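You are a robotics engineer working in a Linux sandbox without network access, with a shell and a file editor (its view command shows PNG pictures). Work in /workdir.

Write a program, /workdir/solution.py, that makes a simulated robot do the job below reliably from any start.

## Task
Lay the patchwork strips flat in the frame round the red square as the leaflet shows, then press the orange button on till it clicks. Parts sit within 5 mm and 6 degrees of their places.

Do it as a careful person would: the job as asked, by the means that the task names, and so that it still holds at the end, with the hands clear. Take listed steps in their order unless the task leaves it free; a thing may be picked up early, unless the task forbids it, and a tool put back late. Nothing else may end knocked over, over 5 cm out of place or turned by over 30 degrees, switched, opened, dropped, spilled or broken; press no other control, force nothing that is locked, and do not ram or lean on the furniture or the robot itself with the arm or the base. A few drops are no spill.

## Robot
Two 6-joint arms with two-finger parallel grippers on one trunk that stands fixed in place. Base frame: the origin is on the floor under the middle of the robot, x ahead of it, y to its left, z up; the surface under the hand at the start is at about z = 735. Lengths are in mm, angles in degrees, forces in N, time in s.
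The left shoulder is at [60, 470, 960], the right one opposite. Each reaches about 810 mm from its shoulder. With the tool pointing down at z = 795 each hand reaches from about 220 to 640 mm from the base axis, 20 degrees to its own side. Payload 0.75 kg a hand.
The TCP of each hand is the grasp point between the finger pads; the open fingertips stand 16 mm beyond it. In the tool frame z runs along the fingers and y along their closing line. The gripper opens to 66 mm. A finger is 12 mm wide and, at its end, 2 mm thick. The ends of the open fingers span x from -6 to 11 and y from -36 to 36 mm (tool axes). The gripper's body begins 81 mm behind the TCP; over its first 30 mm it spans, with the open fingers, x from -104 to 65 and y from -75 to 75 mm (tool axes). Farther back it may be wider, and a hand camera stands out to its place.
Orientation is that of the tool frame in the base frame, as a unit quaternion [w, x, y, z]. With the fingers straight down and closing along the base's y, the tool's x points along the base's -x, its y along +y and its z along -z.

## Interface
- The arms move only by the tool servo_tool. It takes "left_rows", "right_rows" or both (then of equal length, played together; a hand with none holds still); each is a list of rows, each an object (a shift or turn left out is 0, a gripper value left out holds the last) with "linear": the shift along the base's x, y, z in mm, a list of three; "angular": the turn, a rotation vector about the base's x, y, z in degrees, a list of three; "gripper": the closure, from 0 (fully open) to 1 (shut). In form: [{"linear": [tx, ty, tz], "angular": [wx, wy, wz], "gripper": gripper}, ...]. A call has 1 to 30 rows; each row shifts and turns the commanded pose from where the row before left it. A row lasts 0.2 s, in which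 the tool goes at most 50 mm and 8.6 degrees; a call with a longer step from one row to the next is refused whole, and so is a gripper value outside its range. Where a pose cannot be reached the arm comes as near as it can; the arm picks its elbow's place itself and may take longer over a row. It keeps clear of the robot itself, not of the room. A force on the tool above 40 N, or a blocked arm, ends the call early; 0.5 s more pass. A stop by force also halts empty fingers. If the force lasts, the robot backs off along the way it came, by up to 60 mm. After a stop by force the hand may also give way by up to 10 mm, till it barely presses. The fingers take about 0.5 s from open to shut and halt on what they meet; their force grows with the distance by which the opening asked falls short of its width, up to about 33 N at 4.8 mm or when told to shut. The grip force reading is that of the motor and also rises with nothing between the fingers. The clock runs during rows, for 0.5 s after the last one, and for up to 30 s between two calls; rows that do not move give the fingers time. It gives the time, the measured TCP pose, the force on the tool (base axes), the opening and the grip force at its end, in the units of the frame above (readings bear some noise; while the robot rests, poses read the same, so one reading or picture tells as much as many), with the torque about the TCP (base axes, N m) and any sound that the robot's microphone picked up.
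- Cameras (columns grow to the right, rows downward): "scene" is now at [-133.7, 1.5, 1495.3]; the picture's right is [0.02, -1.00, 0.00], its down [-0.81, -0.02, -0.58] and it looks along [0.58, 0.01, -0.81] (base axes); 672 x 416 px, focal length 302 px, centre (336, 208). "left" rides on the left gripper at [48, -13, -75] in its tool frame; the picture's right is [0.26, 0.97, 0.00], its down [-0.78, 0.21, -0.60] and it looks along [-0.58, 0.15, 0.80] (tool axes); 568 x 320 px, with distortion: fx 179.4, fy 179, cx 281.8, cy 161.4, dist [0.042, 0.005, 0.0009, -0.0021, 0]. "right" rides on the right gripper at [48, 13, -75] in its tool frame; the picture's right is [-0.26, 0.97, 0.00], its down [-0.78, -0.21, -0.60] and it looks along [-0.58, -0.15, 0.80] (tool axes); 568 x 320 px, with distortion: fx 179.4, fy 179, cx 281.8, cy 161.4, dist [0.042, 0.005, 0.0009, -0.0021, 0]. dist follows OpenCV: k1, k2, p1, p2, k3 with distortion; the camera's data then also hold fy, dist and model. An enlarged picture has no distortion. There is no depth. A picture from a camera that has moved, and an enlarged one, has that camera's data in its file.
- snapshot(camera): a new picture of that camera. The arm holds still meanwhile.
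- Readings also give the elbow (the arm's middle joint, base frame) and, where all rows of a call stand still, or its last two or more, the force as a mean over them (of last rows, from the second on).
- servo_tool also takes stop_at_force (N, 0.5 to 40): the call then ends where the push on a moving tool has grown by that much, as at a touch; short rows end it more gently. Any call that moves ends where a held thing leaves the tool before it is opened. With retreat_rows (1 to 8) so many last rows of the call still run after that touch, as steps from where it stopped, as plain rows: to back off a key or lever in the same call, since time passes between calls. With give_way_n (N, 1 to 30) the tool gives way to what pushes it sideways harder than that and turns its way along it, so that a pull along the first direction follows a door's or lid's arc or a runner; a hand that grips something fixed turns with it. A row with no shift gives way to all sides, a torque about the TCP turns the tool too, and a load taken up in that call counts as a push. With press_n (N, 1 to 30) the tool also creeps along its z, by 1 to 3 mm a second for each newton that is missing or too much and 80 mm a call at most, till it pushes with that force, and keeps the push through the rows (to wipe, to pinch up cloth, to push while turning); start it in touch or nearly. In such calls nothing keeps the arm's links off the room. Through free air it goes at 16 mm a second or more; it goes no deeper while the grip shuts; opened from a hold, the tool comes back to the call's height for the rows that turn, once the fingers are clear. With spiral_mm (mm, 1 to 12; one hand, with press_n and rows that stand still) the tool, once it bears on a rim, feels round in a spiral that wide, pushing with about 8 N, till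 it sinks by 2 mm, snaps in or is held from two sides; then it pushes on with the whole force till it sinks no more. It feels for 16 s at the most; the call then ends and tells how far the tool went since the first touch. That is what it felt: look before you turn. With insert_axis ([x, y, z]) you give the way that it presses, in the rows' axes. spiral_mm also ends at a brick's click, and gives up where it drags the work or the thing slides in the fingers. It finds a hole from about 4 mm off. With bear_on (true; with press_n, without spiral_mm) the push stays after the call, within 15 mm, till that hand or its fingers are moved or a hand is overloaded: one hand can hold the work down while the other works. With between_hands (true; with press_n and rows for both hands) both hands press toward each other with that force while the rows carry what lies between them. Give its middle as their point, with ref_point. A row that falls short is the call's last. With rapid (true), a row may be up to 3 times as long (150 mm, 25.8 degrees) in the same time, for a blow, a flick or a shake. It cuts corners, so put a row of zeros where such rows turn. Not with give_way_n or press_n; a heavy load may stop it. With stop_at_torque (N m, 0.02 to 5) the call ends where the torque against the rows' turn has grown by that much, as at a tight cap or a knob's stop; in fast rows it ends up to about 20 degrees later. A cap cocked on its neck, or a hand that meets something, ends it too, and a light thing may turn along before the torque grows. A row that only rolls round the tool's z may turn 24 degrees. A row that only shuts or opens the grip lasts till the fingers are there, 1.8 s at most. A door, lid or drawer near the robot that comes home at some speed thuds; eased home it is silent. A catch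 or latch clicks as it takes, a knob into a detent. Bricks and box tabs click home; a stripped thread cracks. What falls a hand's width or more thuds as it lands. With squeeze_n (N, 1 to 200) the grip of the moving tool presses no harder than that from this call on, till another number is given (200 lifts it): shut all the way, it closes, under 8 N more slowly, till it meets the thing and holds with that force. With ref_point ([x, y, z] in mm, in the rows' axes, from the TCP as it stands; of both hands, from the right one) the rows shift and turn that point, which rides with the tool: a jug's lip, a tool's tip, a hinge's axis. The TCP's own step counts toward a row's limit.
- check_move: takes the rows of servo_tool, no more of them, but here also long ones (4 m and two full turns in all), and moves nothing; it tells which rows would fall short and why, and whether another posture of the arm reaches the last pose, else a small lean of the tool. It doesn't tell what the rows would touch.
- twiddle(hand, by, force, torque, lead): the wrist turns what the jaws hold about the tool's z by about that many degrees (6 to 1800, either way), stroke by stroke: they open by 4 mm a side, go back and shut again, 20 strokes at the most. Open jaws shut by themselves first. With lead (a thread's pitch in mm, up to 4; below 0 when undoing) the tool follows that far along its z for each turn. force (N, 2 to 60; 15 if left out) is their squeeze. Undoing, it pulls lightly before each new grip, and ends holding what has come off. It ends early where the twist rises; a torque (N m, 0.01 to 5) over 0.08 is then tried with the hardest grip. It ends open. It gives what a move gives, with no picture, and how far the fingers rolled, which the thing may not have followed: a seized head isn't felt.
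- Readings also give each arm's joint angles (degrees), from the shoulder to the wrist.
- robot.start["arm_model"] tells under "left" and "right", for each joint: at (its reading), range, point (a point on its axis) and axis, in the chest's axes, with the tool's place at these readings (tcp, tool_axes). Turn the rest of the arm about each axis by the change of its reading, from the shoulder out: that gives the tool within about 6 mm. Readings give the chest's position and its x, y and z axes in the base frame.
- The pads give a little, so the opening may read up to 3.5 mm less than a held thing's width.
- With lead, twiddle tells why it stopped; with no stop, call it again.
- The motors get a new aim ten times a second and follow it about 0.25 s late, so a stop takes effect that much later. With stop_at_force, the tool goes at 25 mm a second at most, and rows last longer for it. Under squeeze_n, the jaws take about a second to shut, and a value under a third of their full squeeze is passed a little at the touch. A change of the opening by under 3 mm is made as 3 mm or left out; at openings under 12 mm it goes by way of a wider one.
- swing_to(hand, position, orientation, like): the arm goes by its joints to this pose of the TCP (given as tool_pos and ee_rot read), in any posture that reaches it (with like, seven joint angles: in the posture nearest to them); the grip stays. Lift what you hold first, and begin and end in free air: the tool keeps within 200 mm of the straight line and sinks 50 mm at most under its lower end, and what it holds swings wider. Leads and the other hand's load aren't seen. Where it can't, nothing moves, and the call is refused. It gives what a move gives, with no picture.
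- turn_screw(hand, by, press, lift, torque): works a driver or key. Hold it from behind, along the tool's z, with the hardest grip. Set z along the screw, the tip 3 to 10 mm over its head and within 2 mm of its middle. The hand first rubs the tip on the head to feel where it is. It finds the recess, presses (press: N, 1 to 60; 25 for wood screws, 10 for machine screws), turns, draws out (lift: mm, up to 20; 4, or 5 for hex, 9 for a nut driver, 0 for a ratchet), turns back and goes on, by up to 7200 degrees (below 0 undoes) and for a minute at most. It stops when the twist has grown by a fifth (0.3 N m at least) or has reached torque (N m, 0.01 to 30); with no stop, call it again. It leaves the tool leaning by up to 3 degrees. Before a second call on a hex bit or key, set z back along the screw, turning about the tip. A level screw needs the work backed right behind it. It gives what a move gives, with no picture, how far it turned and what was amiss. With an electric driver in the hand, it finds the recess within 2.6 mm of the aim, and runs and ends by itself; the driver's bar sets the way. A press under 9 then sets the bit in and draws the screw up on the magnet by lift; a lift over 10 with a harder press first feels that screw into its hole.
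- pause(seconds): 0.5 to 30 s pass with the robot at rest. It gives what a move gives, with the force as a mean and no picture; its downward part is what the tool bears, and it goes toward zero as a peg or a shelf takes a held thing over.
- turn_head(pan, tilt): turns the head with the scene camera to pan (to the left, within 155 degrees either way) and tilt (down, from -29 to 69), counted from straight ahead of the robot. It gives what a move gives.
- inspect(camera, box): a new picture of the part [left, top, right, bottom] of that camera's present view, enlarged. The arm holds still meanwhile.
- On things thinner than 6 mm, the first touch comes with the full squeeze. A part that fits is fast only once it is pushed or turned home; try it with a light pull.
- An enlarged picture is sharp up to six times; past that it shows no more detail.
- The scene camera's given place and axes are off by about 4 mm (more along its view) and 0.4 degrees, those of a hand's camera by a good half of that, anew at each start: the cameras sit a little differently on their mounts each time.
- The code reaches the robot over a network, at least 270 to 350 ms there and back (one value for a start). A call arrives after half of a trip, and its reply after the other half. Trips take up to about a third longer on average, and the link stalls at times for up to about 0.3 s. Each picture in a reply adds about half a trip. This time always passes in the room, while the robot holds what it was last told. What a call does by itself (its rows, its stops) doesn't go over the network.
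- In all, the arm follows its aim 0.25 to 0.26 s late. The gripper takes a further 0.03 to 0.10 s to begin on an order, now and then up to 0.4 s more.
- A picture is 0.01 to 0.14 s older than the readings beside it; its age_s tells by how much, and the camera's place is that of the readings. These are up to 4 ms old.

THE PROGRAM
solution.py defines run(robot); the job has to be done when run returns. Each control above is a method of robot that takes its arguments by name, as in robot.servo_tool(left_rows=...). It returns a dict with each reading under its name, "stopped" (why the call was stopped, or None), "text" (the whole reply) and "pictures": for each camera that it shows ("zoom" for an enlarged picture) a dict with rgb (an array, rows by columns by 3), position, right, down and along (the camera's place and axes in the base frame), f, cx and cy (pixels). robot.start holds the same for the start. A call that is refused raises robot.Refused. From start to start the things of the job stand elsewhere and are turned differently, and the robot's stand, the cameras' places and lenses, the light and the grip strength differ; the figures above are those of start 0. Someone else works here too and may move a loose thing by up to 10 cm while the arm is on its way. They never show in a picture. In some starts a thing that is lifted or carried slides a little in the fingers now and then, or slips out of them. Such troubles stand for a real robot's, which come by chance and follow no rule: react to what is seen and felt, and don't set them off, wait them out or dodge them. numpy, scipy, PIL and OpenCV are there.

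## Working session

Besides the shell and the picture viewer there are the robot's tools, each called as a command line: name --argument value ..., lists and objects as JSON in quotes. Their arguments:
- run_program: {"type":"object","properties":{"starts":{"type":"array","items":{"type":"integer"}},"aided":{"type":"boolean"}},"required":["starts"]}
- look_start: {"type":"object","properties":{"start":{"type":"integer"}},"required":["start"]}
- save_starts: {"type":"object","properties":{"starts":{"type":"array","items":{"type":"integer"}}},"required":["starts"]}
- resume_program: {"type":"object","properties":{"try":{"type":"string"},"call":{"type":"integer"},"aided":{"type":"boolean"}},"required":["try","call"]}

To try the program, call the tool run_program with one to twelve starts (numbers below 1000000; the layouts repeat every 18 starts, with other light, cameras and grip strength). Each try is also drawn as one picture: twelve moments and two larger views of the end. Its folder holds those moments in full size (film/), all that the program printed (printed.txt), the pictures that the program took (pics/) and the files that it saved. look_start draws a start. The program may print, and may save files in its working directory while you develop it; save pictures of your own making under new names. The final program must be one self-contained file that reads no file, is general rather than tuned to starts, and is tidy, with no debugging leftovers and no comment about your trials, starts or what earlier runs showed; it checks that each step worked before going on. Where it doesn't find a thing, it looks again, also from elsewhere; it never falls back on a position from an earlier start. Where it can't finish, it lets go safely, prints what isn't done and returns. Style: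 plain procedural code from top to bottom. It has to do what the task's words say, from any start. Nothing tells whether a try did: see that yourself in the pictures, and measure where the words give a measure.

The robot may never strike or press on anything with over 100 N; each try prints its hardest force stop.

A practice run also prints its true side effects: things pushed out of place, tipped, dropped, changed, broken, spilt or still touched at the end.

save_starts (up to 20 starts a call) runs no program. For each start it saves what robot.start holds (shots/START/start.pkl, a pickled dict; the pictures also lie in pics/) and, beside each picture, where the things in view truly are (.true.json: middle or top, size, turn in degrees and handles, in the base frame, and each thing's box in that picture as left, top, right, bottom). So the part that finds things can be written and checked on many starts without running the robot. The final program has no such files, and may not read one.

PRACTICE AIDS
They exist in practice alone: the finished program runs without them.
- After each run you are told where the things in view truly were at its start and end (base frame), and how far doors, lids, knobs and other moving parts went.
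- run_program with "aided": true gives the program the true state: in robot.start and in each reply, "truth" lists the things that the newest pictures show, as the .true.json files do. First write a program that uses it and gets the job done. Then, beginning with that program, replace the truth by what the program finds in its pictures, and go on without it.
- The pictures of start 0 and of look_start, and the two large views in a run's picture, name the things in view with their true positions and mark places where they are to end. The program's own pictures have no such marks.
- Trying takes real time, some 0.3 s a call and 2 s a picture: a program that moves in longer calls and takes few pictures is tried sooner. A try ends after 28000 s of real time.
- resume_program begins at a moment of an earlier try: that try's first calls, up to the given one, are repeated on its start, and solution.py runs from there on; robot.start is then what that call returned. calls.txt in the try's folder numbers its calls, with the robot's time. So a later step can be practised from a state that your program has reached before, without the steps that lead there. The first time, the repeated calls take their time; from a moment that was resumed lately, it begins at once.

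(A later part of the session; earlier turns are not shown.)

```bash
cd /workdir && cat src/c_survey.py src/d_motion.py
```

```text
# ---------------------------------------------------------------- finding things on the table

CELL = 2.5             # mm per cell of the plan view


def flat_spread(shift_mm, turn_deg):
    return np.diag([shift_mm, shift_mm, 0.0, 0.0, 0.0, turn_deg])


def own_spread(pose, shifts, turns):
    """A spread given in the axes of the pose."""
    return np.kron(np.eye(2), pose[:3, :3]) @ np.diag([*shifts, *turns])


def recentred(spread, pose, origin):
    """A spread of twists about the pose's origin, written as twists about another."""
    return np.r_[spread[:3] + np.cross(np.radians(spread[3:].T), origin - pose[:3, 3]).T, spread[3:]]


def plan_view(views):
    """The table from above: place, tint and fine texture of each cell."""
    fine = np.mgrid[190:880:CELL / 2, -680:680:CELL / 2, MAT_Z + 8:MAT_Z + 9][..., 0].transpose(1, 2, 0)
    colours = np.full(fine.shape, np.nan, np.float32)
    for view in views:
        colours = np.where(np.isnan(colours), colours_at(view, fine), colours)
    seen = ndimage.binary_erosion(np.isfinite(colours[..., 0]), iterations=4)
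    colours = np.nan_to_num(colours)
    light = ndimage.gaussian_filter(tint(colours)[..., 2], 0.5)
    detail = ndimage.uniform_filter(abs(light - ndimage.median_filter(light, 7)), 3)
    detail = ndimage.median_filter(detail[::2, ::2], 5)
    grain = np.percentile(detail[seen[::2, ::2]], 25)
    texture = (detail - 1.3 * grain) / (0.006 + 0.7 * grain)
    tints = tint(cv2.GaussianBlur(colours, (0, 0), 1.3))[::2, ::2]
    tints[..., :2] -= views[0]["grey"]
    return {"points": fine[::2, ::2], "tints": tints, "texture": texture, "seen": seen[::2, ::2]}


def filled(values, known):
    """The values, with the nearest known one in each cell that is not known."""
    return values[tuple(ndimage.distance_transform_edt(~known, return_distances=False, return_indices=True))]


def likeness(plan, colour):
    """How much each cell looks like the colour, be it paled by bright light or deepened by shade."""
    tints, own = plan["tints"][..., :2], np.array(TINTS[colour])
    size = np.linalg.norm(own)
    if size == 0:
        return bell(np.linalg.norm(tints, axis=-1), 0.11) * plan["seen"]
    share = tints @ own / size ** 2
    aside = np.linalg.norm(tints - share[..., None] * own, axis=-1)
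    return bell(aside, 0.04 + 0.14 * size) * ramp(share, 0.25, 0.65) * ramp(share, 2.0, 1.45) * plan["seen"]


def best_matches(plan, evidence, patches, yaws, count=1, bonus=0.0):
    """Poses at which a pattern of weighted patches (x, y, length, width, weight) fits the evidence best."""
    radius = int(max(np.hypot(abs(x) + a / 2, abs(y) + b / 2) for x, y, a, b, _ in patches) / CELL) + 1
    cells = np.mgrid[-radius:radius + 1, -radius:radius + 1, 0:1][..., 0].transpose(1, 2, 0) * CELL
    scores = []
    for yaw in yaws:
        local = apply(turn(z=-yaw), cells)
        kernel = np.zeros(local.shape[:2])
        for x, y, a, b, weight in patches:
            patch = ramp((abs(local[..., :2] - [x, y]) - [a / 2, b / 2]).max(-1), CELL / 2, -CELL / 2)
            kernel += weight * patch / patch.sum()
        scores.append(cv2.filter2D(evidence.astype(np.float32), -1, kernel, borderType=cv2.BORDER_CONSTANT))
    score, yaw = np.max(scores, 0) + bonus, np.array(yaws)[np.argmax(scores, 0)]
    found = []
    for _ in range(count):
        at = np.unravel_index(score.argmax(), score.shape)
        found.append((score[at], shift(*plan["points"][at][:2], MAT_Z) @ turn(z=yaw[at])))
        score[np.linalg.norm(plan["points"] - plan["points"][at], axis=-1) < 22] = -9
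    return found


def find_mat(views, plan, bodies):
    """Finds the dark mat, and returns the correction of the scene camera that its known shape gives."""
    mat, (a, b) = bodies["mat"], MAT
    light = filled(plan["tints"][..., 2], plan["seen"])
    relief = np.clip(light - ndimage.gaussian_filter(light, 6), -0.06, 0.06)
    border = [patch for side in (-1, 1) for out in (-1, 1) for patch in
              ((side * (a / 2 + 7 * out), 0, 12, b, out), (0, side * (b / 2 + 7 * out), a, 12, out))]
    fits = []
    for score, pose in best_matches(plan, relief * plan["seen"], border, np.arange(-12, 12.1, 1.0), 4):
        guess = dict(mat, pose=on_level(views[0], pose @ shift(z=8), MAT_Z))
        fits.append(dict(fit_body(views, guess, [], flat_spread(5, 0.6)), score=score))
    mat.update(pose=max(fits, key=lambda fit: fit["support"] * fit["score"])["pose"], sure=True)
    eye, spread = views[0]["pose"][:3, 3], np.diag([4, 4, 5, 0.3, 0.3, 0.3])
    slide = recentred(flat_spread(2, 0.2), mat["pose"], eye)
    unknowns, trusts = fit_edges([(view, mat, np.c_[-spread, slide]) for view in views], [], eye)
    mat["pose"] = about(eye, slide @ unknowns[6:]) @ mat["pose"]
    return about(eye, spread @ unknowns[:6]), support(trusts)


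def mat_grey(view, bodies):
    """The tint of the bare mat in a picture, or None if too little of it shows."""
    points = apply(bodies["mat"]["pose"], np.mgrid[-170:171:10, -430:431:10, 0:1].reshape(3, -1).T)
    points = points[np.isfinite(colours_at(view, points)[:, 0])]
    if bodies["frame"]["pose"] is not None:
        points = points[beyond(bodies["frame"], OUTER, points) > 10]
    points = points[~hidden(view["pose"][:3, 3], points, located(bodies) + view["covers"])]
    return np.median(tint(colours_at(view, points)), 0)[:2] if len(points) > 60 else None


def find_frame(views, plan, bodies):
    frame = bodies["frame"]
    walls = [patch for side in (-1, 1) for patch in
             ((side * 108, 0, 14, 230, 0.25), (0, side * 108, 230, 14, 0.25),
              (side * 135, 0, 12, 230, -0.15), (0, side * 130, 230, 12, -0.15))]
    off_mat = beyond(bodies["mat"], MAT / 2, plan["points"]) > 0
    _, pose = best_matches(plan, likeness(plan, "brown"), walls, np.arange(-44, 45, 2), bonus=-1.0 * off_mat)[0]
    fit = fit_body(views, dict(frame, pose=pose), [], flat_spread(4, 1.5))
    return fit["pose"] if fit["support"] > 0.3 else None


def find_leaflet(plan, bodies):
    """The foot of the leaflet, by the two dark drawings in its lowest row."""
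    behind = apply(inverse(bodies["mat"]["pose"]), plan["points"])[..., 0] - MAT[0] / 2
    light = plan["tints"][..., 2]
    dark = ramp(ndimage.maximum_filter(light, (1, 45)) - light, 0.3, 0.7) * plan["seen"] * (behind > 0)
    pattern = [(65, 0, 70, 85, 1), (60, -136, 70, 70, 1), (12, -65, 18, 220, -0.8),
               (65, -72, 70, 35, -0.5), (65, 60, 70, 16, -0.3), (60, -195, 70, 20, -0.4)]
    return best_matches(plan, dark, pattern, np.arange(-16, 17, 2), bonus=-1.0 * (behind < 0))[0][1] @ shift(z=-6)


def on_level(view, pose, z):
    """The pose slid along the line of sight to the height z."""
    sight = pose[:3, 3] - view["pose"][:3, 3]
    return shift(*sight * (z - pose[2, 3]) / sight[2]) @ pose


def ground_height(bodies, piece, point):
    """The height of what a piece would lie on with its middle at this point."""
    below = [other["pose"][2, 3] + THICK / 2 for other in pieces(bodies) if other["name"] != piece["name"]
             and other["pose"] is not None and other["sure"] and beyond(other, other["size"][:2] / 2, point) < 1]
    if beyond(bodies["frame"], INNER, point) < 0:
        below.append(MAT_Z + FLOOR)
    return max(below + [MAT_Z if beyond(bodies["mat"], MAT / 2, point) < 0 else TABLE_Z])


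def leaning_pose(bodies, piece, pose):
    """How the piece would come to rest on whatever lies below it."""
    foot, half = shift(*pose[:2, 3]) @ turn(z=yaw_of(pose)), piece["size"] / 2
    sole = np.mgrid[-1:1:41j, -1:1:15j, 0:1].reshape(3, -1).T * (half - 1.5)
    sole = sole[clearance(sole, [dict(piece, pose=np.eye(4))]) < -1]
    levels, normal = np.arange(TABLE_Z, MAT_Z + 45), Z
    for _ in range(3):
        under = sole * np.sqrt(1 - normal ** 2) - half[2] * normal * [1, 1, 0]
        points = apply(foot, under)
        inside = clearance(points[:, None] + levels[:, None] * Z, located(bodies, but=piece)) < 0.1
        floor = np.where(beyond(bodies["frame"], OUTER, points) < 0, MAT_Z + FLOOR, TABLE_Z)
        # The lowest plane that is above all these points.
        plane = linprog(Z, -(under + Z), -np.maximum((inside * levels).max(1), floor), bounds=(None, None)).x
        normal = unit(np.r_[-plane[:2].clip(-1, 1), 1])
    tilt = np.degrees(np.arccos(normal[2])) * unit(np.cross(Z, normal))
    pose = foot @ shift(z=plane[2] + half[2] / normal[2]) @ turn(*tilt)
    return pose @ turn(z=np.degrees(np.arctan2(pose[2, 1], pose[2, 0] + 1e-3))) if piece["ring"] == 5 else pose


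def loose_spread(view, piece, pose):
    """What one picture leaves open about a piece that may lean on something."""
    tip = min(8, 450 / piece["size"][0])
    spread = own_spread(pose, [2.5, 2.5, 0], [10, tip, tip / 2 + 1])
    spread[:3, 2] = 5 * unit(pose[:3, 3] - view["pose"][:3, 3])
    return spread


def corners_of(piece, pose):
    return apply(pose, corners(-piece["size"] / 2, piece["size"] / 2))


def lies_level(bodies, piece, pose):
    """Whether a piece can lie flat there, and does not hang over the mat's edge or reach into something."""
    edge = beyond(bodies["mat"], MAT / 2, np.r_[corners_of(piece, pose), [pose[:3, 3]]])
    rim = np.mgrid[-0.5:0.51:0.05, -0.5:0.51:0.5, -0.4:-0.3].reshape(3, -1).T * (piece["size"] - 1)
    tipping = edge[-1] > -4 and edge.min() < 3
    return not tipping and clearance(apply(pose, rim), located(bodies, but=piece)).min() > -2.5


def fit_lying(views, piece, pose, bodies):
    """Fits a piece near pose as lying flat, and failing that as lying aslant."""
    others = located(bodies, but=piece)
    length, _, thick = piece["size"]
    level = shift(*pose[:3, 3]) @ turn(z=yaw_of(pose))
    level = on_level(views[0], level, ground_height(bodies, piece, pose[:3, 3]) + thick / 2)
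    flat = fit_body(views, dict(piece, pose=level), others,
                    own_spread(level, [4.5, 3, 0], [0, 0, 2 + 200 / length]))
    flat["sure"] = flat["support"] > 0.62 and lies_level(bodies, piece, flat["pose"])
    if flat["sure"]:
        return flat
    start = on_level(views[0], flat["pose"], level[2, 3] + 4)
    if piece["ring"] == 5:
        return dict(flat, pose=leaning_pose(bodies, piece, start))
    return dict(fit_body(views, dict(piece, pose=start), others, loose_spread(views[0], piece, start)), sure=False)


def tint_error(views, piece, pose, others):
    """How far the colour seen where the piece should be is from its own, in units of what is usual."""
    points = apply(pose, np.mgrid[-0.42:0.43:0.06, -0.25:0.26:0.125, 0.2:0.3].reshape(3, -1).T * piece["size"])
    own, errors = np.array(TINTS[piece["colour"]]), []
    for view in views:
        colours = colours_at(view, points)
        colours[hidden(view["pose"][:3, 3], points + [0, 0, 5], others + view["covers"])] = np.nan
        tints = tint(colours.reshape(-1, 5, 3).mean(1))[:, :2] - view["grey"]
        errors += [e for e in np.linalg.norm(tints - own, axis=1) if np.isfinite(e)]
    return np.mean(errors) / (0.09 + 0.3 * np.linalg.norm(own)) if errors else 0.0


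def find_piece(views, plan, bodies, piece, ruled_out):
    """Searches all the table but where the things ruled out are seen; returns the best fit or None."""
    others = located(bodies, but=piece)
    length, width, _ = piece["size"]
    evidence = likeness(plan, piece["colour"])
    local = apply(inverse(bodies["mat"]["pose"]), plan["points"])
    off_mat = beyond(bodies["mat"], MAT / 2, plan["points"])
    covered = np.zeros(evidence.shape, np.uint8)
    for body in ruled_out:
        for solid in body["solids"] if body["name"] != "mat" else []:
            shadow = [on_level(views[0], shift(*p), MAT_Z + 8)[:2, 3] for p in apply(body["pose"], solid["points"])]
            cells = np.rint((shadow - plan["points"][0, 0, :2]) / CELL).astype(np.int32)
            cv2.fillConvexPoly(covered, cv2.convexHull(cells[:, ::-1].copy()), 1)
    if piece["colour"] in ("white", "cream"):
        on_wood = beyond(bodies["frame"], OUTER, plan["points"]) < 0
        bare = (off_mat < -7) & ~on_wood
        woven = ramp(plan["texture"] - on_wood, 0.3, 1.3)
        light = plan["tints"][..., 2]
        plain = bare & plan["seen"] & ~ndimage.binary_dilation(covered, iterations=4)
        usual = ndimage.median_filter(filled(light, plain), footprint=(np.indices((41, 41)) % 5).sum(0) == 0)
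        evidence *= np.where(bare, ramp(light - usual, 0.15, 0.4) * (0.5 + 0.5 * woven), woven)
    evidence = evidence * (1 - covered)
    pattern = [(0, 0, length - 2, width - 2, 1)] + [patch for side in (-1, 1) for patch in (
        (side * (length / 2 + 13), 0, 8, width - 4, -0.3), (0, side * (width / 2 + 15), length, 6, -0.25))]
    bonus = -0.15 * ramp(off_mat, 0, 100) - 1.0 * ((off_mat > 140) | (local[..., 0] < -MAT[0] / 2 - 30))
    fits = []
    matches = best_matches(plan, evidence, pattern, np.arange(0, 360 / piece["turns"], 5), 3, bonus)
    for score, pose in matches:
        if score > max(0.15, matches[0][0] - 0.3):
            fit = fit_lying(views, piece, pose @ shift(z=8), bodies)
            fit["merit"] = fit["support"] + 0.5 * score - 0.2 * tint_error(views, piece, fit["pose"], others)
            fit["score"] = score  # dev
            fits.append(fit)
    best = max(fits, key=lambda fit: fit["merit"], default=None)
    if best: best["all"] = sorted([round(f["merit"], 2) for f in fits])  # dev
    return best if best and best["merit"] > 0.45 else None


# ---------------------------------------------------------------- moving the arms

UPPER_ARM = np.hypot(60.0, 300.0)
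CRANK = np.degrees(np.arctan2(60.0, 300.0))
FOREARM = 300.0
HAND = 199.8
DOWN = np.diag([-1.0, 1.0, -1.0, 1.0])
WIDEST = 66.0
TRUNK = np.array([178.0, 880.0])    # the gripper has to stay ahead of this x or above this z

# Joint angles within which the arm is at ease, and those it is not to be asked to pass.
EASY = np.array([[-150, -60, 56, -120, 30, -140], [150, 55, 150, 120, 105, 140]])
LIMITS = np.array([[-170, -95, 36, -165, 12, -165], [170, 67, 170, 165, 120, 165]])

# A joint rests short of its aim by its sag, and by its friction against the way it came.
FRICTION = np.array([0.15, 1.25, 0.38, 0.13, 0.18, 0.16])
SAG_SPREAD = np.array([0.12, 0.3, 0.3, 0.3, 0.6, 0.2])
WANDER = np.diag([0.8, 0.8, 1.2, 0.13, 0.13, 0.13])    # mm and degrees by which the aim itself strays
SHOULDER = np.eye(6)[1]
SHOULDER_STIFFNESS = 2950.0                            # N mm per degree


class Setback(Exception):
    """A step did not go as planned; the arms withdraw and the table is looked over again."""


def joint_angles(arm, poses):
    """Joint angles for an array of tool poses, with the elbow up; out of reach the arm is straight."""
    wrist = poses[..., :3, 3] - HAND * poses[..., :3, 2] - arm["shoulder"]
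    far = np.linalg.norm(wrist, axis=-1)
    waist = np.arctan2(wrist[..., 1], wrist[..., 0])
    bend = np.arccos(np.clip((far ** 2 - UPPER_ARM ** 2 - FOREARM ** 2) / (2 * UPPER_ARM * FOREARM), -1, 1))
    lift = np.arccos(wrist[..., 2] / far) - np.arctan2(FOREARM * np.sin(bend), UPPER_ARM + FOREARM * np.cos(bend))
    side = np.stack([-np.sin(waist), np.cos(waist), 0 * waist], -1)
    along = np.cross(side, Z) * np.sin(lift + bend)[..., None] + Z * np.cos(lift + bend)[..., None]
    M = np.stack([np.cross(side, along), side, along], -2) @ poses[..., :3, :3]
    angles = [waist, lift, bend, np.arctan2(M[..., 1, 2], M[..., 0, 2]),
              np.arccos(np.clip(M[..., 2, 2], -1, 1)), np.arctan2(M[..., 2, 1], -M[..., 2, 0])]
    return np.degrees(np.stack(angles, -1)) + [0, -CRANK, CRANK, 0, 0, 0]


def tool_pose(arm, q):
    elbow = shift(*arm["shoulder"]) @ turn(z=q[0]) @ turn(y=q[1]) @ shift(60, 0, 300) @ turn(y=q[2])
    return elbow @ shift(z=FOREARM) @ turn(z=q[3]) @ turn(y=q[4]) @ turn(z=q[5]) @ shift(z=HAND)


def take_readings(arm, reply):
    w, x, y, z = reply[arm["name"] + "_ee_rot"]
    arm["read"] = shift(*reply[arm["name"] + "_tool_pos"])
    arm["read"][:3, :3] = Rotation.from_quat([x, y, z, w]).as_matrix()
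    arm["opening"] = reply[arm["name"] + "_opening"]
    arm["force"] = np.array(reply[arm["name"] + "_contact_force"])
    arm["clicks"] += any(sound in str(reply.get("heard")) for sound in ("click", "snap"))


def forget_sag(arm):
    """Starts afresh from the pose that is read, when the commanded one is not known."""
    arm["command"] = arm["read"]
    arm["doubt"][:6, :6] += (10 * WANDER) ** 2


def make_arm(robot, name, side):
    arm = {"robot": robot, "name": name, "side": side, "shoulder": np.array([60.0, 470.0 * side, 960.0]),
           "sightings": [], "grey": np.zeros(2), "held": None, "clicks": 0, "usual support": 0.0,
           "friction": FRICTION, "doubt": np.diag(np.r_[np.zeros(6), 0.15 * FRICTION] ** 2)}
    take_readings(arm, robot.start)
    arm["given camera"] = arm["camera"] = inverse(arm["read"]) @ as_view(robot.start["pictures"][name])["pose"]
    forget_sag(arm)
    return arm


def send(arm, commands, opening=None, may_stop=False):
    """Plays commanded poses as rows; false if the arm could not follow them all."""
    rows = []
    for command in commands:
        twist = twist_between(arm["command"], command)
        parts = int(max(np.linalg.norm(twist[:3]) / 49, np.linalg.norm(twist[3:]) / 8.5)) + 1
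        rows += [{"linear": (twist[:3] / parts).tolist(), "angular": (twist[3:] / parts).tolist()}] * parts
        arm["command"] = command
    if opening is not None:
        rows[0] = dict(rows[0], gripper=float(np.clip(1 - opening / WIDEST, 0, 1)))
    for first in range(0, len(rows), 30):
        reply = arm["robot"].servo_tool(**{arm["name"] + "_rows": rows[first:first + 30]})
        take_readings(arm, reply)
        if reply["stopped"] or "out of reach" in reply["text"]:
            note("SHORT", [line[50:170] for line in reply["text"].splitlines() if "reach" in line])  # dev
            forget_sag(arm)
            if reply["stopped"] and not may_stop:
                raise Setback(reply["stopped"])
            return False
    return True


def joint_loads(arm, pose):
    """Factors on the joints' friction: that of the shoulder grows with the reach."""
    return 1 + SHOULDER * (np.linalg.norm((pose[:3, 3] - arm["shoulder"])[:2]) - 500) / 650


def learn_lag(arm, goal, way, stuck, travel):
    """Kalman update of the tool's sag and the joints' friction, from how far a move has missed its joint angles."""
    pose = tool_pose(arm, goal)
    jacobian = 100 * np.array([twist_between(pose, tool_pose(arm, goal + nudge)) for nudge in np.eye(6) / 100]).T
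    # A joint that has hardly gone anywhere may lag by more than it seems to.
    drift = np.c_[jacobian * (SAG_SPREAD * min(travel / 60, 1) + 0.06 * stuck), (0.25 + min(travel / 25, 2)) * WANDER]
    noise = np.c_[jacobian * (abs(way) < 1), WANDER]
    effect, doubt = np.c_[np.eye(6), -jacobian * way * joint_loads(arm, pose)], arm["doubt"]
    doubt[:6, :6] += drift @ drift.T
    gain = doubt @ effect.T @ inverse(effect @ doubt @ effect.T + noise @ noise.T)
    doubt -= gain @ effect @ doubt
    sag, friction = np.split(gain @ twist_between(pose, arm["read"]), 2)
    arm["friction"] = np.clip(arm["friction"] + friction, 0.6 * FRICTION, 1.5 * FRICTION)
    # Rows count from the last command, so taking it to lie lower makes the next ones allow for the sag.
    arm["command"] = moved(pose, sag)


def follow(arm, poses, opening=None, free=True):
    """Leads the read pose through poses, aiming each joint past its goal by its friction."""
    q = joint_angles(arm, np.array([arm["read"], *poses]))
    way, turned_at, aims = np.zeros(6), q[0], []
    for before, after, pose in zip(q, q[1:], poses):
        turned_at = np.where(way * (after - before) < 0, before, turned_at)
        way = np.clip(way + (after - before) / 0.08, -1, 1)
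        aims.append(after + arm["friction"] * way * joint_loads(arm, pose))
    if send(arm, [tool_pose(arm, aim) for aim in aims + 3 * aims[-1:] + [q[-1]]], opening) and free:
        gone = way * (joint_angles(arm, arm["read"]) - turned_at)
        learn_lag(arm, q[-1], way, gone < 0.1, np.linalg.norm(q[-1] - q[0]))


def line(start, end, step):
    twist = twist_between(start, end)
    count = int(max(np.linalg.norm(twist[:3]) / step, np.linalg.norm(twist[3:]) / 6, 1)) + 1
    return [moved(start, twist * (k + 1) / count) for k in range(count)]


def error_near(arm, pose):
    """The twist from the read to the true tool pose, by the sightings of the hand in like postures."""
    if not arm["sightings"]:
        return np.zeros(6)
    twists = np.array([twist for _, twist in arm["sightings"]])
    apart = np.array([np.linalg.norm(twist_between(seen, pose) * [1, 1, 1, 3, 3, 1]) for seen, _ in arm["sightings"]])
    return twists[-1] if apart[-1] < 60 else np.average(twists, 0, (50 + apart) ** -4.0)


def true_pose(arm):
    return moved(arm["read"], error_near(arm, arm["read"]))


def strain(arm, poses):
    """How near an array of poses takes the joints to their limits or the gripper to the trunk: 0 at ease, 1 there."""
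    joints = (joint_angles(arm, poses)[..., None, :] - EASY) / (LIMITS - EASY)
    worst = np.maximum(joints.max((-1, -2)), 0)
    near = poses[..., 0, 3] < TRUNK[0] + 170
    room = (points_at(poses[near], gripper_points(0)[48:80])[..., ::2] - TRUNK).max(-1).min(-1)
    worst[near] = np.maximum(worst[near], 1 - room / 15)
    return worst


def go_straight(arm, goal, step=8.0, within=99.0, opening=None, free=True):
    """Moves the tool along a line, and corrects a few times till it is within so many millimetres."""
    target = moved(goal, -error_near(arm, arm["read"]))
    if strain(arm, target[None])[0] > 1.6:
        raise Setback("out of reach")
    for _ in range(5):
        height = arm["read"][2, 3]
        follow(arm, line(arm["read"], target, step), opening, free)
        miss = twist_between(target, arm["read"])
        note("      miss", miss, arm["force"][2])  # dev
        if np.linalg.norm(miss) < within:
            return
        if free and miss[2] > 2.5 and height - arm["read"][2, 3] < 0.4 and arm["force"][2] > 7:
            send(arm, [shift(z=8 + 2 * miss[2]) @ arm["command"]] * 3)
            forget_sag(arm)
            raise Setback("the hand has come down on something")
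        within *= 1.15
    if np.linalg.norm(miss) > 8:
        raise Setback("the hand does not get where it should")


def line_up(arm, goal):
    """Hovers just above the goal, at a point from which the shoulder alone will bring the tool down to it."""
    target = moved(goal, -error_near(arm, arm["read"]))
    above = tool_pose(arm, joint_angles(arm, target) - 0.65 * SHOULDER)
    slope = (target - above)[:3, 3]
    for within in np.linspace(0.5, 1.4, 12):
        follow(arm, line(arm["read"], above, 3))
        miss = (arm["read"] - target)[:3, 3]
        note("      line", miss - slope * miss[2] / slope[2], miss[2])  # dev
        if np.linalg.norm(miss - slope * miss[2] / slope[2]) < within:
            return


def bear_down(arm, force):
    """Lowers the tool and leans on it, gradually, with up to so many newtons, then eases off.

    Most of the arm's give is in its shoulder; with only that joint aimed too low, the tool does not skid.
    """
    q = joint_angles(arm, arm["read"])
    give = SHOULDER * np.linalg.norm((arm["read"][:3, 3] - arm["shoulder"])[:2]) / SHOULDER_STIFFNESS
    send(arm, [tool_pose(arm, q + min(push, force) * give) for push in np.arange(4, force + 5, 1.5)], may_stop=True)
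    send(arm, [arm["read"]], may_stop=True)


def set_fingers(arm, opening):
    send(arm, [arm["command"]] * 3, opening)


def as_numbers(pose):
    """Place, yaw, pitch and roll of a tool pose, counted from pointing down."""
    return np.r_[pose[:3, 3], Rotation.from_matrix((pose @ DOWN)[:3, :3]).as_euler("ZYX", degrees=True)]


def as_poses(numbers):
    poses = np.tile(np.eye(4), (len(numbers), 1, 1))
    poses[:, :3, :3] = Rotation.from_euler("ZYX", numbers[:, 3:], degrees=True).as_matrix()
    poses[:, :3, 3] = numbers[:, :3]
    return poses @ DOWN


def points_at(poses, points):
    """The points as each of an array of poses carries them."""
    return points @ poses[..., :3, :3].swapaxes(-1, -2) + poses[..., None, :3, 3]


def routes(start, end, stops):
    """Ways from start to end: turning either way round, on the move or at one of the stops."""
    for laps in (-1, 0, 1):
        last = end + [0, 0, 0, 360 * laps, 0, 0]
        if abs(last[3] - start[3]) < 345:
            yield [start, last]
            for stop in [start[:2], end[:2], *stops]:
                for shares in ((0.5, 0.5), (0.1, 0.9)):
                    yield [start, *(np.r_[stop, (start + share * (last - start))[2:]] for share in shares), last]


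def travel(job, arm, goal, opening=None):
    """Goes from one pose above the table to another by the shortest way that the arm can follow."""
    mat, points = job["bodies"]["mat"], gripper_points(arm["opening"])
    load = np.zeros((1, 3))
    if arm["held"]:
        points, load = np.r_[points, corners_of(arm["held"], arm["grip"])], arm["grip"][None, :3, 3]
    errors = error_near(arm, arm["read"]), error_near(arm, goal)
    stops = [[x, y * arm["side"]] for x in (340, 410, 480, 550) for y in (120, 220, 320)]
    ways = []
    for route in routes(as_numbers(true_pose(arm)), as_numbers(goal), stops):
        counts = [int(max(np.linalg.norm((b - a)[:3]) / 32, np.linalg.norm((b - a)[3:]) / 7.5)) + 1
                  for a, b in zip(route, route[1:])]
        poses = as_poses(np.concatenate([np.linspace(a, b, n + 1)[1:] for a, b, n in zip(route, route[1:], counts)]))
        reads = moved(poses, -np.mean(errors, 0))
        faults = (ramp(strain(arm, reads), 1.0, 1.6).sum() + (abs(np.diff(joint_angles(arm, reads), axis=0)) > 30).sum()
                  + ramp(clearance(points_at(poses, points), [job["bodies"]["leaflet"]]).min(1), 10, -10).sum())
        brink = ramp(apply(inverse(mat["pose"]), points_at(poses, load))[..., 0] + MAT[0] / 2, 40, 0).sum()
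        ways.append((len(poses) + 100 * faults + 3 * brink * bool(arm["held"]), faults, poses))
    _, faults, poses = min(ways, key=lambda way: way[0])
    note("    travel", len(poses), faults)  # dev
    if faults > 3 and goal[2, 3] < MAT_Z + 200:
        raise Setback("no way there")
    follow(arm, [moved(pose, -error) for pose, error in zip(poses, np.linspace(*errors, len(poses) + 1)[1:])], opening)


def parking_pose(arm):
    return shift(220, 490 * arm["side"], 1070) @ DOWN
```

```bash
cd /workdir && cat src/e_look.py src/f_plan.py
```

```text
# ---------------------------------------------------------------- keeping track of the table and the hands


def arm_cover(arm):
    """The gripper and forearm, as a body that hides things from the scene camera."""
    tool, q = true_pose(arm), joint_angles(arm, arm["read"])
    forearm = apply(inverse(turn(z=q[3]) @ turn(y=q[4]) @ turn(z=q[5]) @ shift(z=HAND)),
                    corners([-30, -35, -FOREARM], [30, 35, 20]))
    solids = [convex(points, 3.0, shortest=999) for points in [forearm, *(corners(*box) for box in GRIPPER_BOXES)]]
    return [{"name": "arm", "pose": tool, "solids": solids},
            {"name": "fingers", "pose": tool, "solids": finger_solids(arm["opening"], 1.5)}]


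def zoom(job, point, factor):
    """An enlarged picture of the scene round a point."""
    scene = job["scene"]
    size = np.array(scene["rgb"].shape[1::-1])
    half = size / 2 / factor
    middle = np.clip(project(scene, point), half, size - half)
    reply = job["robot"].inspect(camera="scene", box=np.r_[middle - half, middle + half].astype(int).tolist())
    covers = [cover for arm in job["arms"] for cover in arm_cover(arm)]
    return dict(as_view(reply["pictures"]["zoom"]), pose=scene["pose"], grey=scene["grey"], covers=covers)


def hand_view(job, arm):
    """A picture of the hand's camera, placed where the hand is thought to be."""
    view = as_view(job["robot"].snapshot(camera=arm["name"])["pictures"][arm["name"]])
    arm["read"] = view["pose"] @ inverse(arm["given camera"])
    tool = true_pose(arm)
    if arm["held"]:
        arm["held"]["pose"] = tool @ arm["grip"]
    view.update(pose=tool @ arm["camera"], covers=arm_cover(arm)[1:])
    grey = mat_grey(view, job["bodies"])
    arm["grey"] = view["grey"] = arm["grey"] if grey is None else grey
    return view


def fingertips(arm, pose):
    return {"name": "fingers", "colour": "grey", "pose": pose, "solids": fingertip_solids(arm["opening"])}


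def place_of(bodies, piece):
    return bodies["frame"]["pose"] @ piece["place"]


def in_frame(bodies, piece):
    return piece["pose"] is not None and beyond(bodies["frame"], OUTER, piece["pose"][:3, 3]) < 0


def move_frame(job, pose):
    """Notes a new pose of the frame, and takes along what lies in it."""
    bodies = job["bodies"]
    change = pose @ inverse(bodies["frame"]["pose"])
    for piece in pieces(bodies):
        if in_frame(bodies, piece) and all(arm["held"] is not piece for arm in job["arms"]):
            piece["pose"] = change @ piece["pose"]
    bodies["frame"]["pose"] = pose


def track_frame(job, view, reach=2.0):
    """Follows a small shift of the frame; false if it is not there."""
    bodies = job["bodies"]
    fit = fit_body([view], bodies["frame"], located(bodies), flat_spread(reach, 0.35 * reach))
    note("    frame", twist_between(bodies["frame"]["pose"], fit["pose"])[[0, 1, 5]], fit["support"])  # dev
    if fit["support"] > 0.42:
        move_frame(job, fit["pose"])
    return fit["support"] > 0.42


def locate_hand(job, arm, doubt, piece=None, guesses=None):
    """Looks with both cameras where the hand truly is, and with it a piece that it holds or is near.

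    guesses(piece) lists the piece's possible poses as (pose, spread, favour). Returns the best of them, fitted.
    """
    bodies = job["bodies"]
    near = hand_view(job, arm)
    tool = true_pose(arm)
    origin = tool[:3, 3]
    at_frame = beyond(bodies["frame"], OUTER, origin) < 15
    far = zoom(job, bodies["frame"]["pose"][:3, 3] + 20 * Z if at_frame else origin - 25 * Z, 4.8)
    if at_frame and not track_frame(job, far):
        raise Setback("the frame is not where it was")
    dev_case(job, arm, piece, doubt, near, far, guesses)  # dev
    hand, still = doubt * np.diag([2, 2, 2, 0.7, 0.7, 0.7]), np.zeros((6, 6))
    marks = [(near, body, np.c_[-hand, still]) for body in located(bodies, but=piece) if body["sure"]]
    marks.append((dict(far, covers=far["covers"][::2]), fingertips(arm, tool), np.c_[hand, still]))
    fits = []
    for number, (pose, spread, favour) in enumerate(guesses(piece) if piece else [(tool, still, 0)]):
        own = np.c_[hand if arm["held"] else still, recentred(spread, pose, origin)]
        links = [(near, dict(piece, pose=pose), own - np.c_[hand, still]),
                 (far, dict(piece, pose=pose), own)] if piece else []
        unknowns, trusts = fit_edges(marks + links, located(bodies), origin)
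        fits.append({"tool": moved(tool, hand @ unknowns[:6]), "pose": about(origin, own @ unknowns) @ pose,
                     "marks": support(trusts[:len(marks)]), "support": support(trusts[-2:]),
                     "favour": favour, "guess": number})
        fits[-1]["trusts"] = trusts  # dev
    best = max(fits, key=lambda fit: fit["support"] + 0.5 * fit["marks"] + fit["favour"])
    dev_look(job, arm, piece, tool, near, far, fits, best, len(marks))  # dev
    if piece and best["support"] < 0.3:
        raise Setback(f"the {piece['name']} is not where it should be")
    if best["marks"] < 0.6 * arm["usual support"]:
        raise Setback("the table does not look as it did")
    arm["sightings"].append((arm["read"], twist_between(arm["read"], best["tool"])))
    if piece:
        piece["pose"] = best["pose"]
    return dict(best, views=[dict(near, pose=best["tool"] @ arm["camera"], covers=arm_cover(arm)[1:]), far])


def calibrate(job, arm):
    """Learns how the camera sits on the hand by the outline of the fingers, then where the hand truly is."""
    links = []
    for x, y, height, opening in ((0, 400, 200, 66), (-60, 300, 140, 45), (-40, 200, 110, 30)):
        above = job["bodies"]["mat"]["pose"] @ shift(x, y * arm["side"], height)
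        travel(job, arm, above @ turn(z=-50 * arm["side"]) @ DOWN, opening)
        view = dict(hand_view(job, arm), pose=arm["camera"], covers=[])
        links.append((view, fingertips(arm, np.eye(4)), -2.5 * np.eye(6, 3)))
    unknowns, trusts = fit_edges(links, [], 0 * X)
    note("mount", 2.5 * unknowns, support(trusts))  # dev
    arm["camera"] = shift(*2.5 * unknowns) @ arm["camera"]
    for doubt in (3.5, 2.0, 3.5, 2.0):
        agreement = locate_hand(job, arm, doubt)["marks"]
        if agreement > 0.45 and doubt < 3:
            arm["usual support"] = agreement
            return
    arm["sightings"].clear()
    raise Setback(f"the {arm['name']} hand's camera does not show the table as expected")


def roll_of(pose):
    return np.degrees(np.arctan2(pose[2, 1], pose[2, 2]))


def flat_pose(bodies, piece, pose):
    x, y, _ = pose[:3, 3]
    return shift(x, y, ground_height(bodies, piece, pose[:3, 3]) + piece["size"][2] / 2) @ turn(z=yaw_of(pose))


def rise_of(bodies, piece):
    """How far the piece's corners are, at most, from where they would be if it lay flat."""
    flat = flat_pose(bodies, piece, piece["pose"])
    return abs(corners_of(piece, piece["pose"]) - corners_of(piece, flat))[:, 2].max()


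def look_at_lying(job, arm, piece, doubt):
    """Finds out from two sides how a piece lies: flat, aslant or on its side."""
    bodies, length = job["bodies"], piece["size"][0]

    def guesses(piece):
        pose = piece["pose"]
        loose = own_spread(pose, [3, 3, 3.5], [10, min(8, 400 / length), 1 + 150 / length])
        flat = flat_pose(bodies, piece, pose)
        if near_place(bodies, piece) or lies_level(bodies, piece, flat):
            found = [(flat, flat_spread(2, 0.5 + 100 / length), 0.19), (pose, loose, 0)]
        else:
            found = [(leaning_pose(bodies, piece, pose), 0.5 * loose, 0.1), (pose, loose, 0)]
        if piece["turns"] == 2 and not piece["sure"]:
            found.append((pose @ turn(x=90), loose, -0.02))
        return found

    fit = locate_hand(job, arm, doubt, piece, guesses)
    if abs(roll_of(piece["pose"])) > 135:
        piece["pose"] = piece["pose"] @ turn(x=180)
    piece["sure"] = rise_of(bodies, piece) < 3
    if piece["sure"]:
        piece["pose"] = flat_pose(bodies, piece, piece["pose"])
    return fit


def look_at_held(job, arm, doubt):
    """Finds out where the hand is and how the piece sits in its fingers."""
    def guesses(piece):
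        tool = true_pose(arm)
        pads = tool @ shift(3, 0, TIP - 3)
        spreads = own_spread(tool, [1.2, 0.6, 0.8], [1, 1, 0.8]), own_spread(tool, [6, 0.6, 2.5], [1, 6, 0.8])
        return [(piece["pose"], recentred(spread, pads, piece["pose"][:3, 3]), favour)
                for spread, favour in zip(spreads, (0.14, 0))]

    fit = locate_hand(job, arm, doubt, arm["held"], guesses)
    arm["grip"] = inverse(fit["tool"]) @ fit["pose"]


def table_views(job):
    return [zoom(job, apply(job["bodies"]["mat"]["pose"], [0, y, 0]), 2.6) for y in (305, -305)]


def first_look(job):
    """Finds the mat and the leaflet, and learns the scene camera's true place and colour cast."""
    robot, bodies = job["robot"], job["bodies"]
    robot.turn_head(pan=0, tilt=50)
    scene = job["scene"] = as_view(robot.snapshot(camera="scene")["pictures"]["scene"])
    views = [zoom(job, np.array([440, y, MAT_Z]), 2.2) for y in (300, -300)]
    plan = plan_view(views)
    grey = np.median(plan["tints"][plan["seen"]], 0)[:2]
    correction, agreement = find_mat([dict(view, grey=grey) for view in views], plan, bodies)
    note("mat", twist_between(scene["pose"], correction @ scene["pose"]), agreement)  # dev
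    if agreement < 0.3:
        raise Setback("the mat is not to be seen")
    scene["pose"] = correction @ scene["pose"]
    scene["grey"] = np.mean([mat_grey(view, bodies) for view in views], 0)
    bodies["leaflet"]["pose"] = find_leaflet(plan, bodies)


def has_changed(plan, before, piece):
    """Whether the spot where a piece lay looks different now."""
    spot = (beyond(piece, piece["size"][:2] / 2 + 3, plan["points"]) < 0) & plan["seen"] & before["seen"]
    change = (plan["tints"] - before["tints"])[spot] * [1, 1, 0.5]
    return not spot.any() or np.mean(np.linalg.norm(change, axis=1) > 0.09) > 0.04


def near_place(bodies, piece):
    """Whether a strip lies about in its place, so that a push will right it, or the square or button is on the pin."""
    if piece["pose"] is None:
        return False
    off = inverse(place_of(bodies, piece)) @ piece["pose"]
    if piece["turns"] > 2:
        return np.linalg.norm(off[:3, 3]) < 4.5 and off[2, 2] > 0.9
    return np.linalg.norm(off[:3, 3]) < 16 and abs(off[0, 0]) > 0.97 and off[2, 2] > 0.8


def misfit(bodies, piece):
    """How far a piece sticks out of its place: outward, at either end, and upward."""
    local = apply(inverse(place_of(bodies, piece)) @ piece["pose"], piece["solids"][0]["points"])
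    ways = np.array([Y, X, -X, Z]).T
    return (local @ ways).max(0) - (piece["solids"][0]["points"] @ ways).max(0)


def check_laid(bodies, views, but=None):
    """Follows small shifts of the pieces in the frame; one that is not seen in its place loses its pose."""
    for piece in pieces(bodies):
        if piece["laid"] and piece["pose"] is None:
            piece.update(pose=place_of(bodies, piece), sure=True)
        if piece is not but and near_place(bodies, piece):
            others = located(bodies, but=piece)
            fit = fit_body(views, piece, others, flat_spread(1.3, 0.3 + 50 / piece["size"][0]))
            wrong = tint_error(views, piece, fit["pose"], others)
            if but is None and (fit["support"] < 0.45 or wrong > 0.7): note("  weak", piece["name"], fit["support"], wrong)  # dev
            if fit["support"] > 0.2 and wrong < 1.2:
                piece["pose"] = fit["pose"]
            elif but is None:
                piece["pose"] = None


def look_round(job):
    """Brings the poses of the frame and of all pieces up to date; those not found have none."""
    bodies, frame = job["bodies"], job["bodies"]["frame"]
    views = table_views(job)
    plan = plan_view(views)
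    close = None if frame["pose"] is None else zoom(job, frame["pose"][:3, 3], 5.2)
    if close is None or not track_frame(job, close, 3.0):
        pose = find_frame(views, plan, bodies)
        if pose is None:
            raise Setback("the frame is not to be seen")
        frame.update(sure=True, pose=pose if frame["pose"] is None else frame["pose"])
        move_frame(job, pose)
        close = zoom(job, pose[:3, 3], 5.2)
        track_frame(job, close)
    check_laid(bodies, [close])
    for piece in located(bodies):
        handled = piece.pop("handled", False)
        if "size" in piece and not near_place(bodies, piece) and (handled or has_changed(plan, job["plan"], piece)):
            piece["pose"] = None
    job["plan"] = plan
    search(views, plan, bodies)
    dev_round(job, close)  # dev


def search(views, plan, bodies):
    """Looks for the pieces whose poses are not known: the long ones first, and the pale ones last."""
    for piece in sorted(pieces(bodies), key=lambda p: (p["colour"] in ("white", "cream"), -p["size"][0])):
        if piece["pose"] is not None:
            continue
        fits = [find_piece(views, plan, bodies, piece, located(bodies))]
        if piece["tries"] and not (fits[0] and fits[0]["sure"]):
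            # What has been in a hand may have come to lie on other pieces.
            alike = [body for body in located(bodies) if "size" not in body or body["colour"] == piece["colour"]]
            fits.append(find_piece(views, plan, bodies, piece, alike))
        if any(fits):
            fit = max(filter(None, fits), key=lambda fit: fit["merit"])
            piece.update(pose=fit["pose"], sure=fit["sure"], laid=False)
            if piece["tries"] or not fit["sure"] or BOT.n > 12: note("  found", piece["name"], fit["pose"][:3, 3], fit["sure"], fit["support"], np.array(fit["all"]), dev_err(piece, fit["pose"]))  # dev


def search_from_above(job, piece):
    """Flies the hands' cameras over the table for a piece that the scene camera does not show."""
    bodies = job["bodies"]
    for arm in job["arms"]:
        for x, y in ((-80, 420), (40, 300), (-80, 120)):
            above = bodies["mat"]["pose"] @ shift(x, y * arm["side"], 200)
            travel(job, arm, above @ turn(y=-10) @ DOWN, WIDEST)
            views = locate_hand(job, arm, 2.5)["views"][:1]
            search(views, plan_view(views), bodies)
            if piece["pose"] is not None:
                return
        travel(job, arm, parking_pose(arm))
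    raise Setback(f"the {piece['name']} is nowhere to be seen")

# ---------------------------------------------------------------- choosing grips and resting spots

HIGH_GRIP = 7.0        # a strip is laid held this far down its sides, so the fingers stay above its neighbours
DEEP_GRIP = 11.5
REGRIP = 3.5           # what it costs to set a piece down on the way, against awkward grips
TIPPED = 40.0          # a strip let go at this roll falls flat
WORK_X = 415.0         # how far ahead both hands reach all of the frame


def grips_on(piece):
    """Ways to hold a piece: tool poses in its axes, whether they are fit for laying it, and their costs."""
    length, _, thick = piece["size"]
    strip = piece["turns"] == 2
    grips = []
    for depth in (HIGH_GRIP, DEEP_GRIP) if strip else (min(DEEP_GRIP, thick - 3.5),):
        room = min(length / 2 - 12, 36 if depth == HIGH_GRIP else 72) * strip
        for lean in range(-35, 50, 7):
            pose = turn(y=-lean) @ DOWN
            pads = apply(pose, [3, 0, TIP - 3])[0]
            lowest = apply(pose, finger_points(0, [0]))[..., 2].min()
            for along in np.unique(np.clip(np.arange(-72, 73, 12), -room, room)):
                cost = 0.5 * (lean / 25) ** 2 + 0.5 * (along / 28) ** 2 + lean / 100
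                cost = 4 * cost if not strip else 0.6 * cost - 0.3 if depth == DEEP_GRIP else cost
                for yaw in np.arange(0, 360, 360 / piece["turns"]):
                    grips.append((turn(z=yaw) @ shift(along - pads, 0, thick / 2 - depth - lowest) @ pose,
                                  depth == HIGH_GRIP or not strip, cost))
    return [np.array(column) for column in zip(*grips)]


def pose_cost(arm, poses, opening=0.0, obstacles=()):
    """How awkward each of an array of tool poses is for the arm, and how tight; infinite if impossible."""
    error = np.mean([twist for _, twist in arm["sightings"]], 0)
    cost = strain(arm, moved(poses, -error)) ** 2
    cost[cost > 1] = np.inf
    possible = np.isfinite(cost)
    if len(obstacles) and possible.any():
        points, bulk = points_at(poses[possible], gripper_points(opening)), gripper_points(opening)[:, 2] < -50
        fixed = [body for body in obstacles if body["name"] in ("mat", "leaflet")]
        room = np.minimum(clearance(points, obstacles), points[..., 2] - TABLE_Z) - 8 * bulk
        tight = (np.maximum(3 - room.min(-1), 0) / 2.5) ** 2
        cost[possible] += np.where(clearance(points[:, bulk], fixed).min(-1) < 8, np.inf, tight)
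    return cost


def opening_for(piece):
    return piece["size"][1] + (13 if piece["sure"] and piece["turns"] == 2 else 18)


def frame_goal(bodies):
    """Where the frame is to be drawn to for the work, as near as the mat allows."""
    frame = bodies["frame"]["pose"]
    room = (inverse(bodies["mat"]["pose"]) @ frame)[0, 3] + MAT[0] / 2 - OUTER + 12
    return frame @ shift(-np.clip(frame[0, 3] - WORK_X, 0, max(room, 0)))


def lane(start, end):
    """The space that the frame sweeps between two poses."""
    box = corners([-OUTER, -OUTER, -10], [OUTER, OUTER, 40])
    solid = convex(np.r_[apply(start, box), apply(end, box)], shortest=999)
    return {"name": "lane", "pose": np.eye(4), "solids": [solid]}


def free_spots(bodies, piece, keep_clear):
    """Poses at which the piece could lie flat with room round it, and how unwelcome each is."""
    mat, count = bodies["mat"], 30000
    random = np.random.default_rng(0)
    local = random.uniform([-MAT[0] / 2, -MAT[1] / 2 - 100, 0], [MAT[0] / 2 + 60, MAT[1] / 2 + 100, 0], (count, 3))
    spots = as_poses(np.c_[apply(mat["pose"], local), random.uniform(0, 180, count), np.zeros((count, 2))]) @ DOWN
    half = piece["size"] / 2
    ends = points_at(spots, corners(-half, half)[::2])
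    edge = beyond(mat, MAT / 2, ends)
    on_mat, on_table = edge.max(1) < -8, (edge.min(1) > 15) & (edge.max(1) < 110)
    on_table &= beyond(mat, MAT / 2, spots[:, :3, 3]) > 25
    spots[:, 2, 3] = np.where(on_mat, MAT_Z, TABLE_Z) + half[2]
    brink = apply(inverse(mat["pose"]), ends)[..., 0].min(1) + MAT[0] / 2
    usable = (on_mat | on_table) & (brink > 8)
    spots, cost = spots[usable], (1.0 * on_table + 0.5 * ramp(brink, 50, 0))[usable]
    spine = points_at(spots, np.linspace(-1, 1, int(half[0] / 8) + 1)[:, None] * (half[0] - half[1]) * X)
    room = clearance(spine, [b for b in located(bodies, but=piece) if b is not mat] + keep_clear).min(1)
    room = np.minimum(room, clearance(spine, [bodies["leaflet"]]).min(1) - 35) - 1.3 * half[1]
    spots, cost = spots[room > 15], (cost + ramp(room, 28, 12))[room > 15]
    # Only spots near the middle are in reach of both hands, so more of those are kept.
    kept = np.argsort((30 + abs(spots[:, 1, 3])) ** 2 * random.random(len(spots)))[:350]
    return spots[kept], cost[kept]


def resting(piece):
    """The piece's pose without its roll about its own length."""
    return piece["pose"] @ turn(x=-roll_of(piece["pose"]))


def on_side(piece):
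    return piece["turns"] == 2 and abs(roll_of(piece["pose"])) > 50


def quarter_roll(bodies, piece):
    """For a strip on its side, its roll by which it has tipped away from the mat's nearest edge; else 0."""
    sides = beyond(bodies["mat"], MAT / 2, apply(resting(piece), [Y, -Y]))
    return 0 if not on_side(piece) else -90 if sides[0] > sides[1] else 90


def plan_move(job, piece, frame_pose, keep_clear):
    """The first move on the best way of a piece to its place; with spaces to keep clear, a move out of them."""
    bodies, arms = job["bodies"], job["arms"]
    others, opening = located(bodies, but=piece), opening_for(piece)
    grips, fit_to_lay, grip_cost = grips_on(piece)
    flips = np.array([turn(z=yaw) for yaw in np.arange(0, 360, 360 / piece["turns"])])[:, None]
    roll = quarter_roll(bodies, piece)

    # The fingers may also come down aslant: the piece rolls square to them as they shut.
    slants = np.array([0, -8, 8, -16, 16, -24, 24])
    takes = np.array([turn(x=slant) @ grips for slant in slants])
    take = np.array([pose_cost(arm, resting(piece) @ takes, opening, others) for arm in arms])
    take += (slants[:, None] / 12) ** 2 + grip_cost
    if piece["turns"] == 2:
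        take[:, 1 if piece["sure"] or roll else 0:, fit_to_lay] = np.inf
        take[:, :, ~fit_to_lay] += 2 * bool(roll)
    place = frame_pose @ piece["place"]
    lay = np.array([pose_cost(arm, shift(z=8) @ place @ flips @ grips, opening, [bodies["mat"], bodies["leaflet"]])
                    for arm in arms])
    lay[:, :, ~fit_to_lay | (points_at(grips, gripper_points(0)[48:])[..., 2].min(1) < 22)] = np.inf

    options = []
    direct = take[:, 0] + lay.min(1) + (0 if piece["sure"] and not keep_clear else np.inf)
    a, g = np.unravel_index(direct.argmin(), direct.shape)
    options.append((direct[a, g], a, g, "frame", piece["place"] @ flips[lay[a, :, g].argmin(), 0]))
    if direct.min() > REGRIP:
        spots, spot_cost = free_spots(bodies, piece, keep_clear)
        there = np.array([pose_cost(arm, spots[:, None] @ grips) for arm in arms]) + grip_cost
        onward = lay.min(1)[:, None]
        for _ in range(3):
            rest = spot_cost + REGRIP + (there + onward).min((0, 2))
            down = (there - grip_cost + rest[:, None]).min(1, initial=np.inf)
            down = down.reshape(len(arms), -1, len(flips)).min(2).repeat(len(flips), 1)
            onward = np.minimum(onward, down[:, None])
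        rest = np.minimum(rest, 50) + np.linalg.norm(spots[:, :3, 3] - piece["pose"][:3, 3], axis=1) / 400
        tipped = shift(z=4) @ turn(x=TIPPED * np.sign(roll)) if roll else np.eye(4)
        ends = spots[:, None] @ flips[:, 0] @ tipped
        for a, arm in enumerate(arms):
            chosen = np.argsort(take[a].min(0))[:np.isfinite(take[a].min(0)).sum()]
            tools = ends[:, :, None] @ turn(x=-roll) @ grips[chosen]
            total = take[a].min(0)[chosen] + rest[:, None, None] + np.zeros(tools.shape[:3])
            best = np.unravel_index(np.argsort(total + pose_cost(arm, tools), axis=None)[:1500], total.shape)
            totals = total[best] + pose_cost(arm, tools[best], opening, others)
            options += [(cost, a, chosen[k], "mat", inverse(bodies["mat"]["pose"]) @ ends[n, f])
                        for cost, n, f, k in sorted(zip(totals, *best))[:1]]
    cost, a, g, base, end = min(options, key=lambda option: option[0])
    note("PLAN", piece["name"], arms[a]["name"], base, "cost", cost, "direct", direct.min(), "grip", as_numbers(grips[g])[[0, 3, 4]], "slant", slants[take[a, :, g].argmin()], "roll", roll, (bodies[base]["pose"] @ end)[:2, 3])  # dev
    if np.isinf(cost):
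        raise Setback(f"the {piece['name']} is out of reach")
    slant = take[a, :, g].argmin() * (base == "mat")
    return {"arm": arms[a], "take": takes[slant, g], "roll": roll, "base": bodies[base], "end": end}
```

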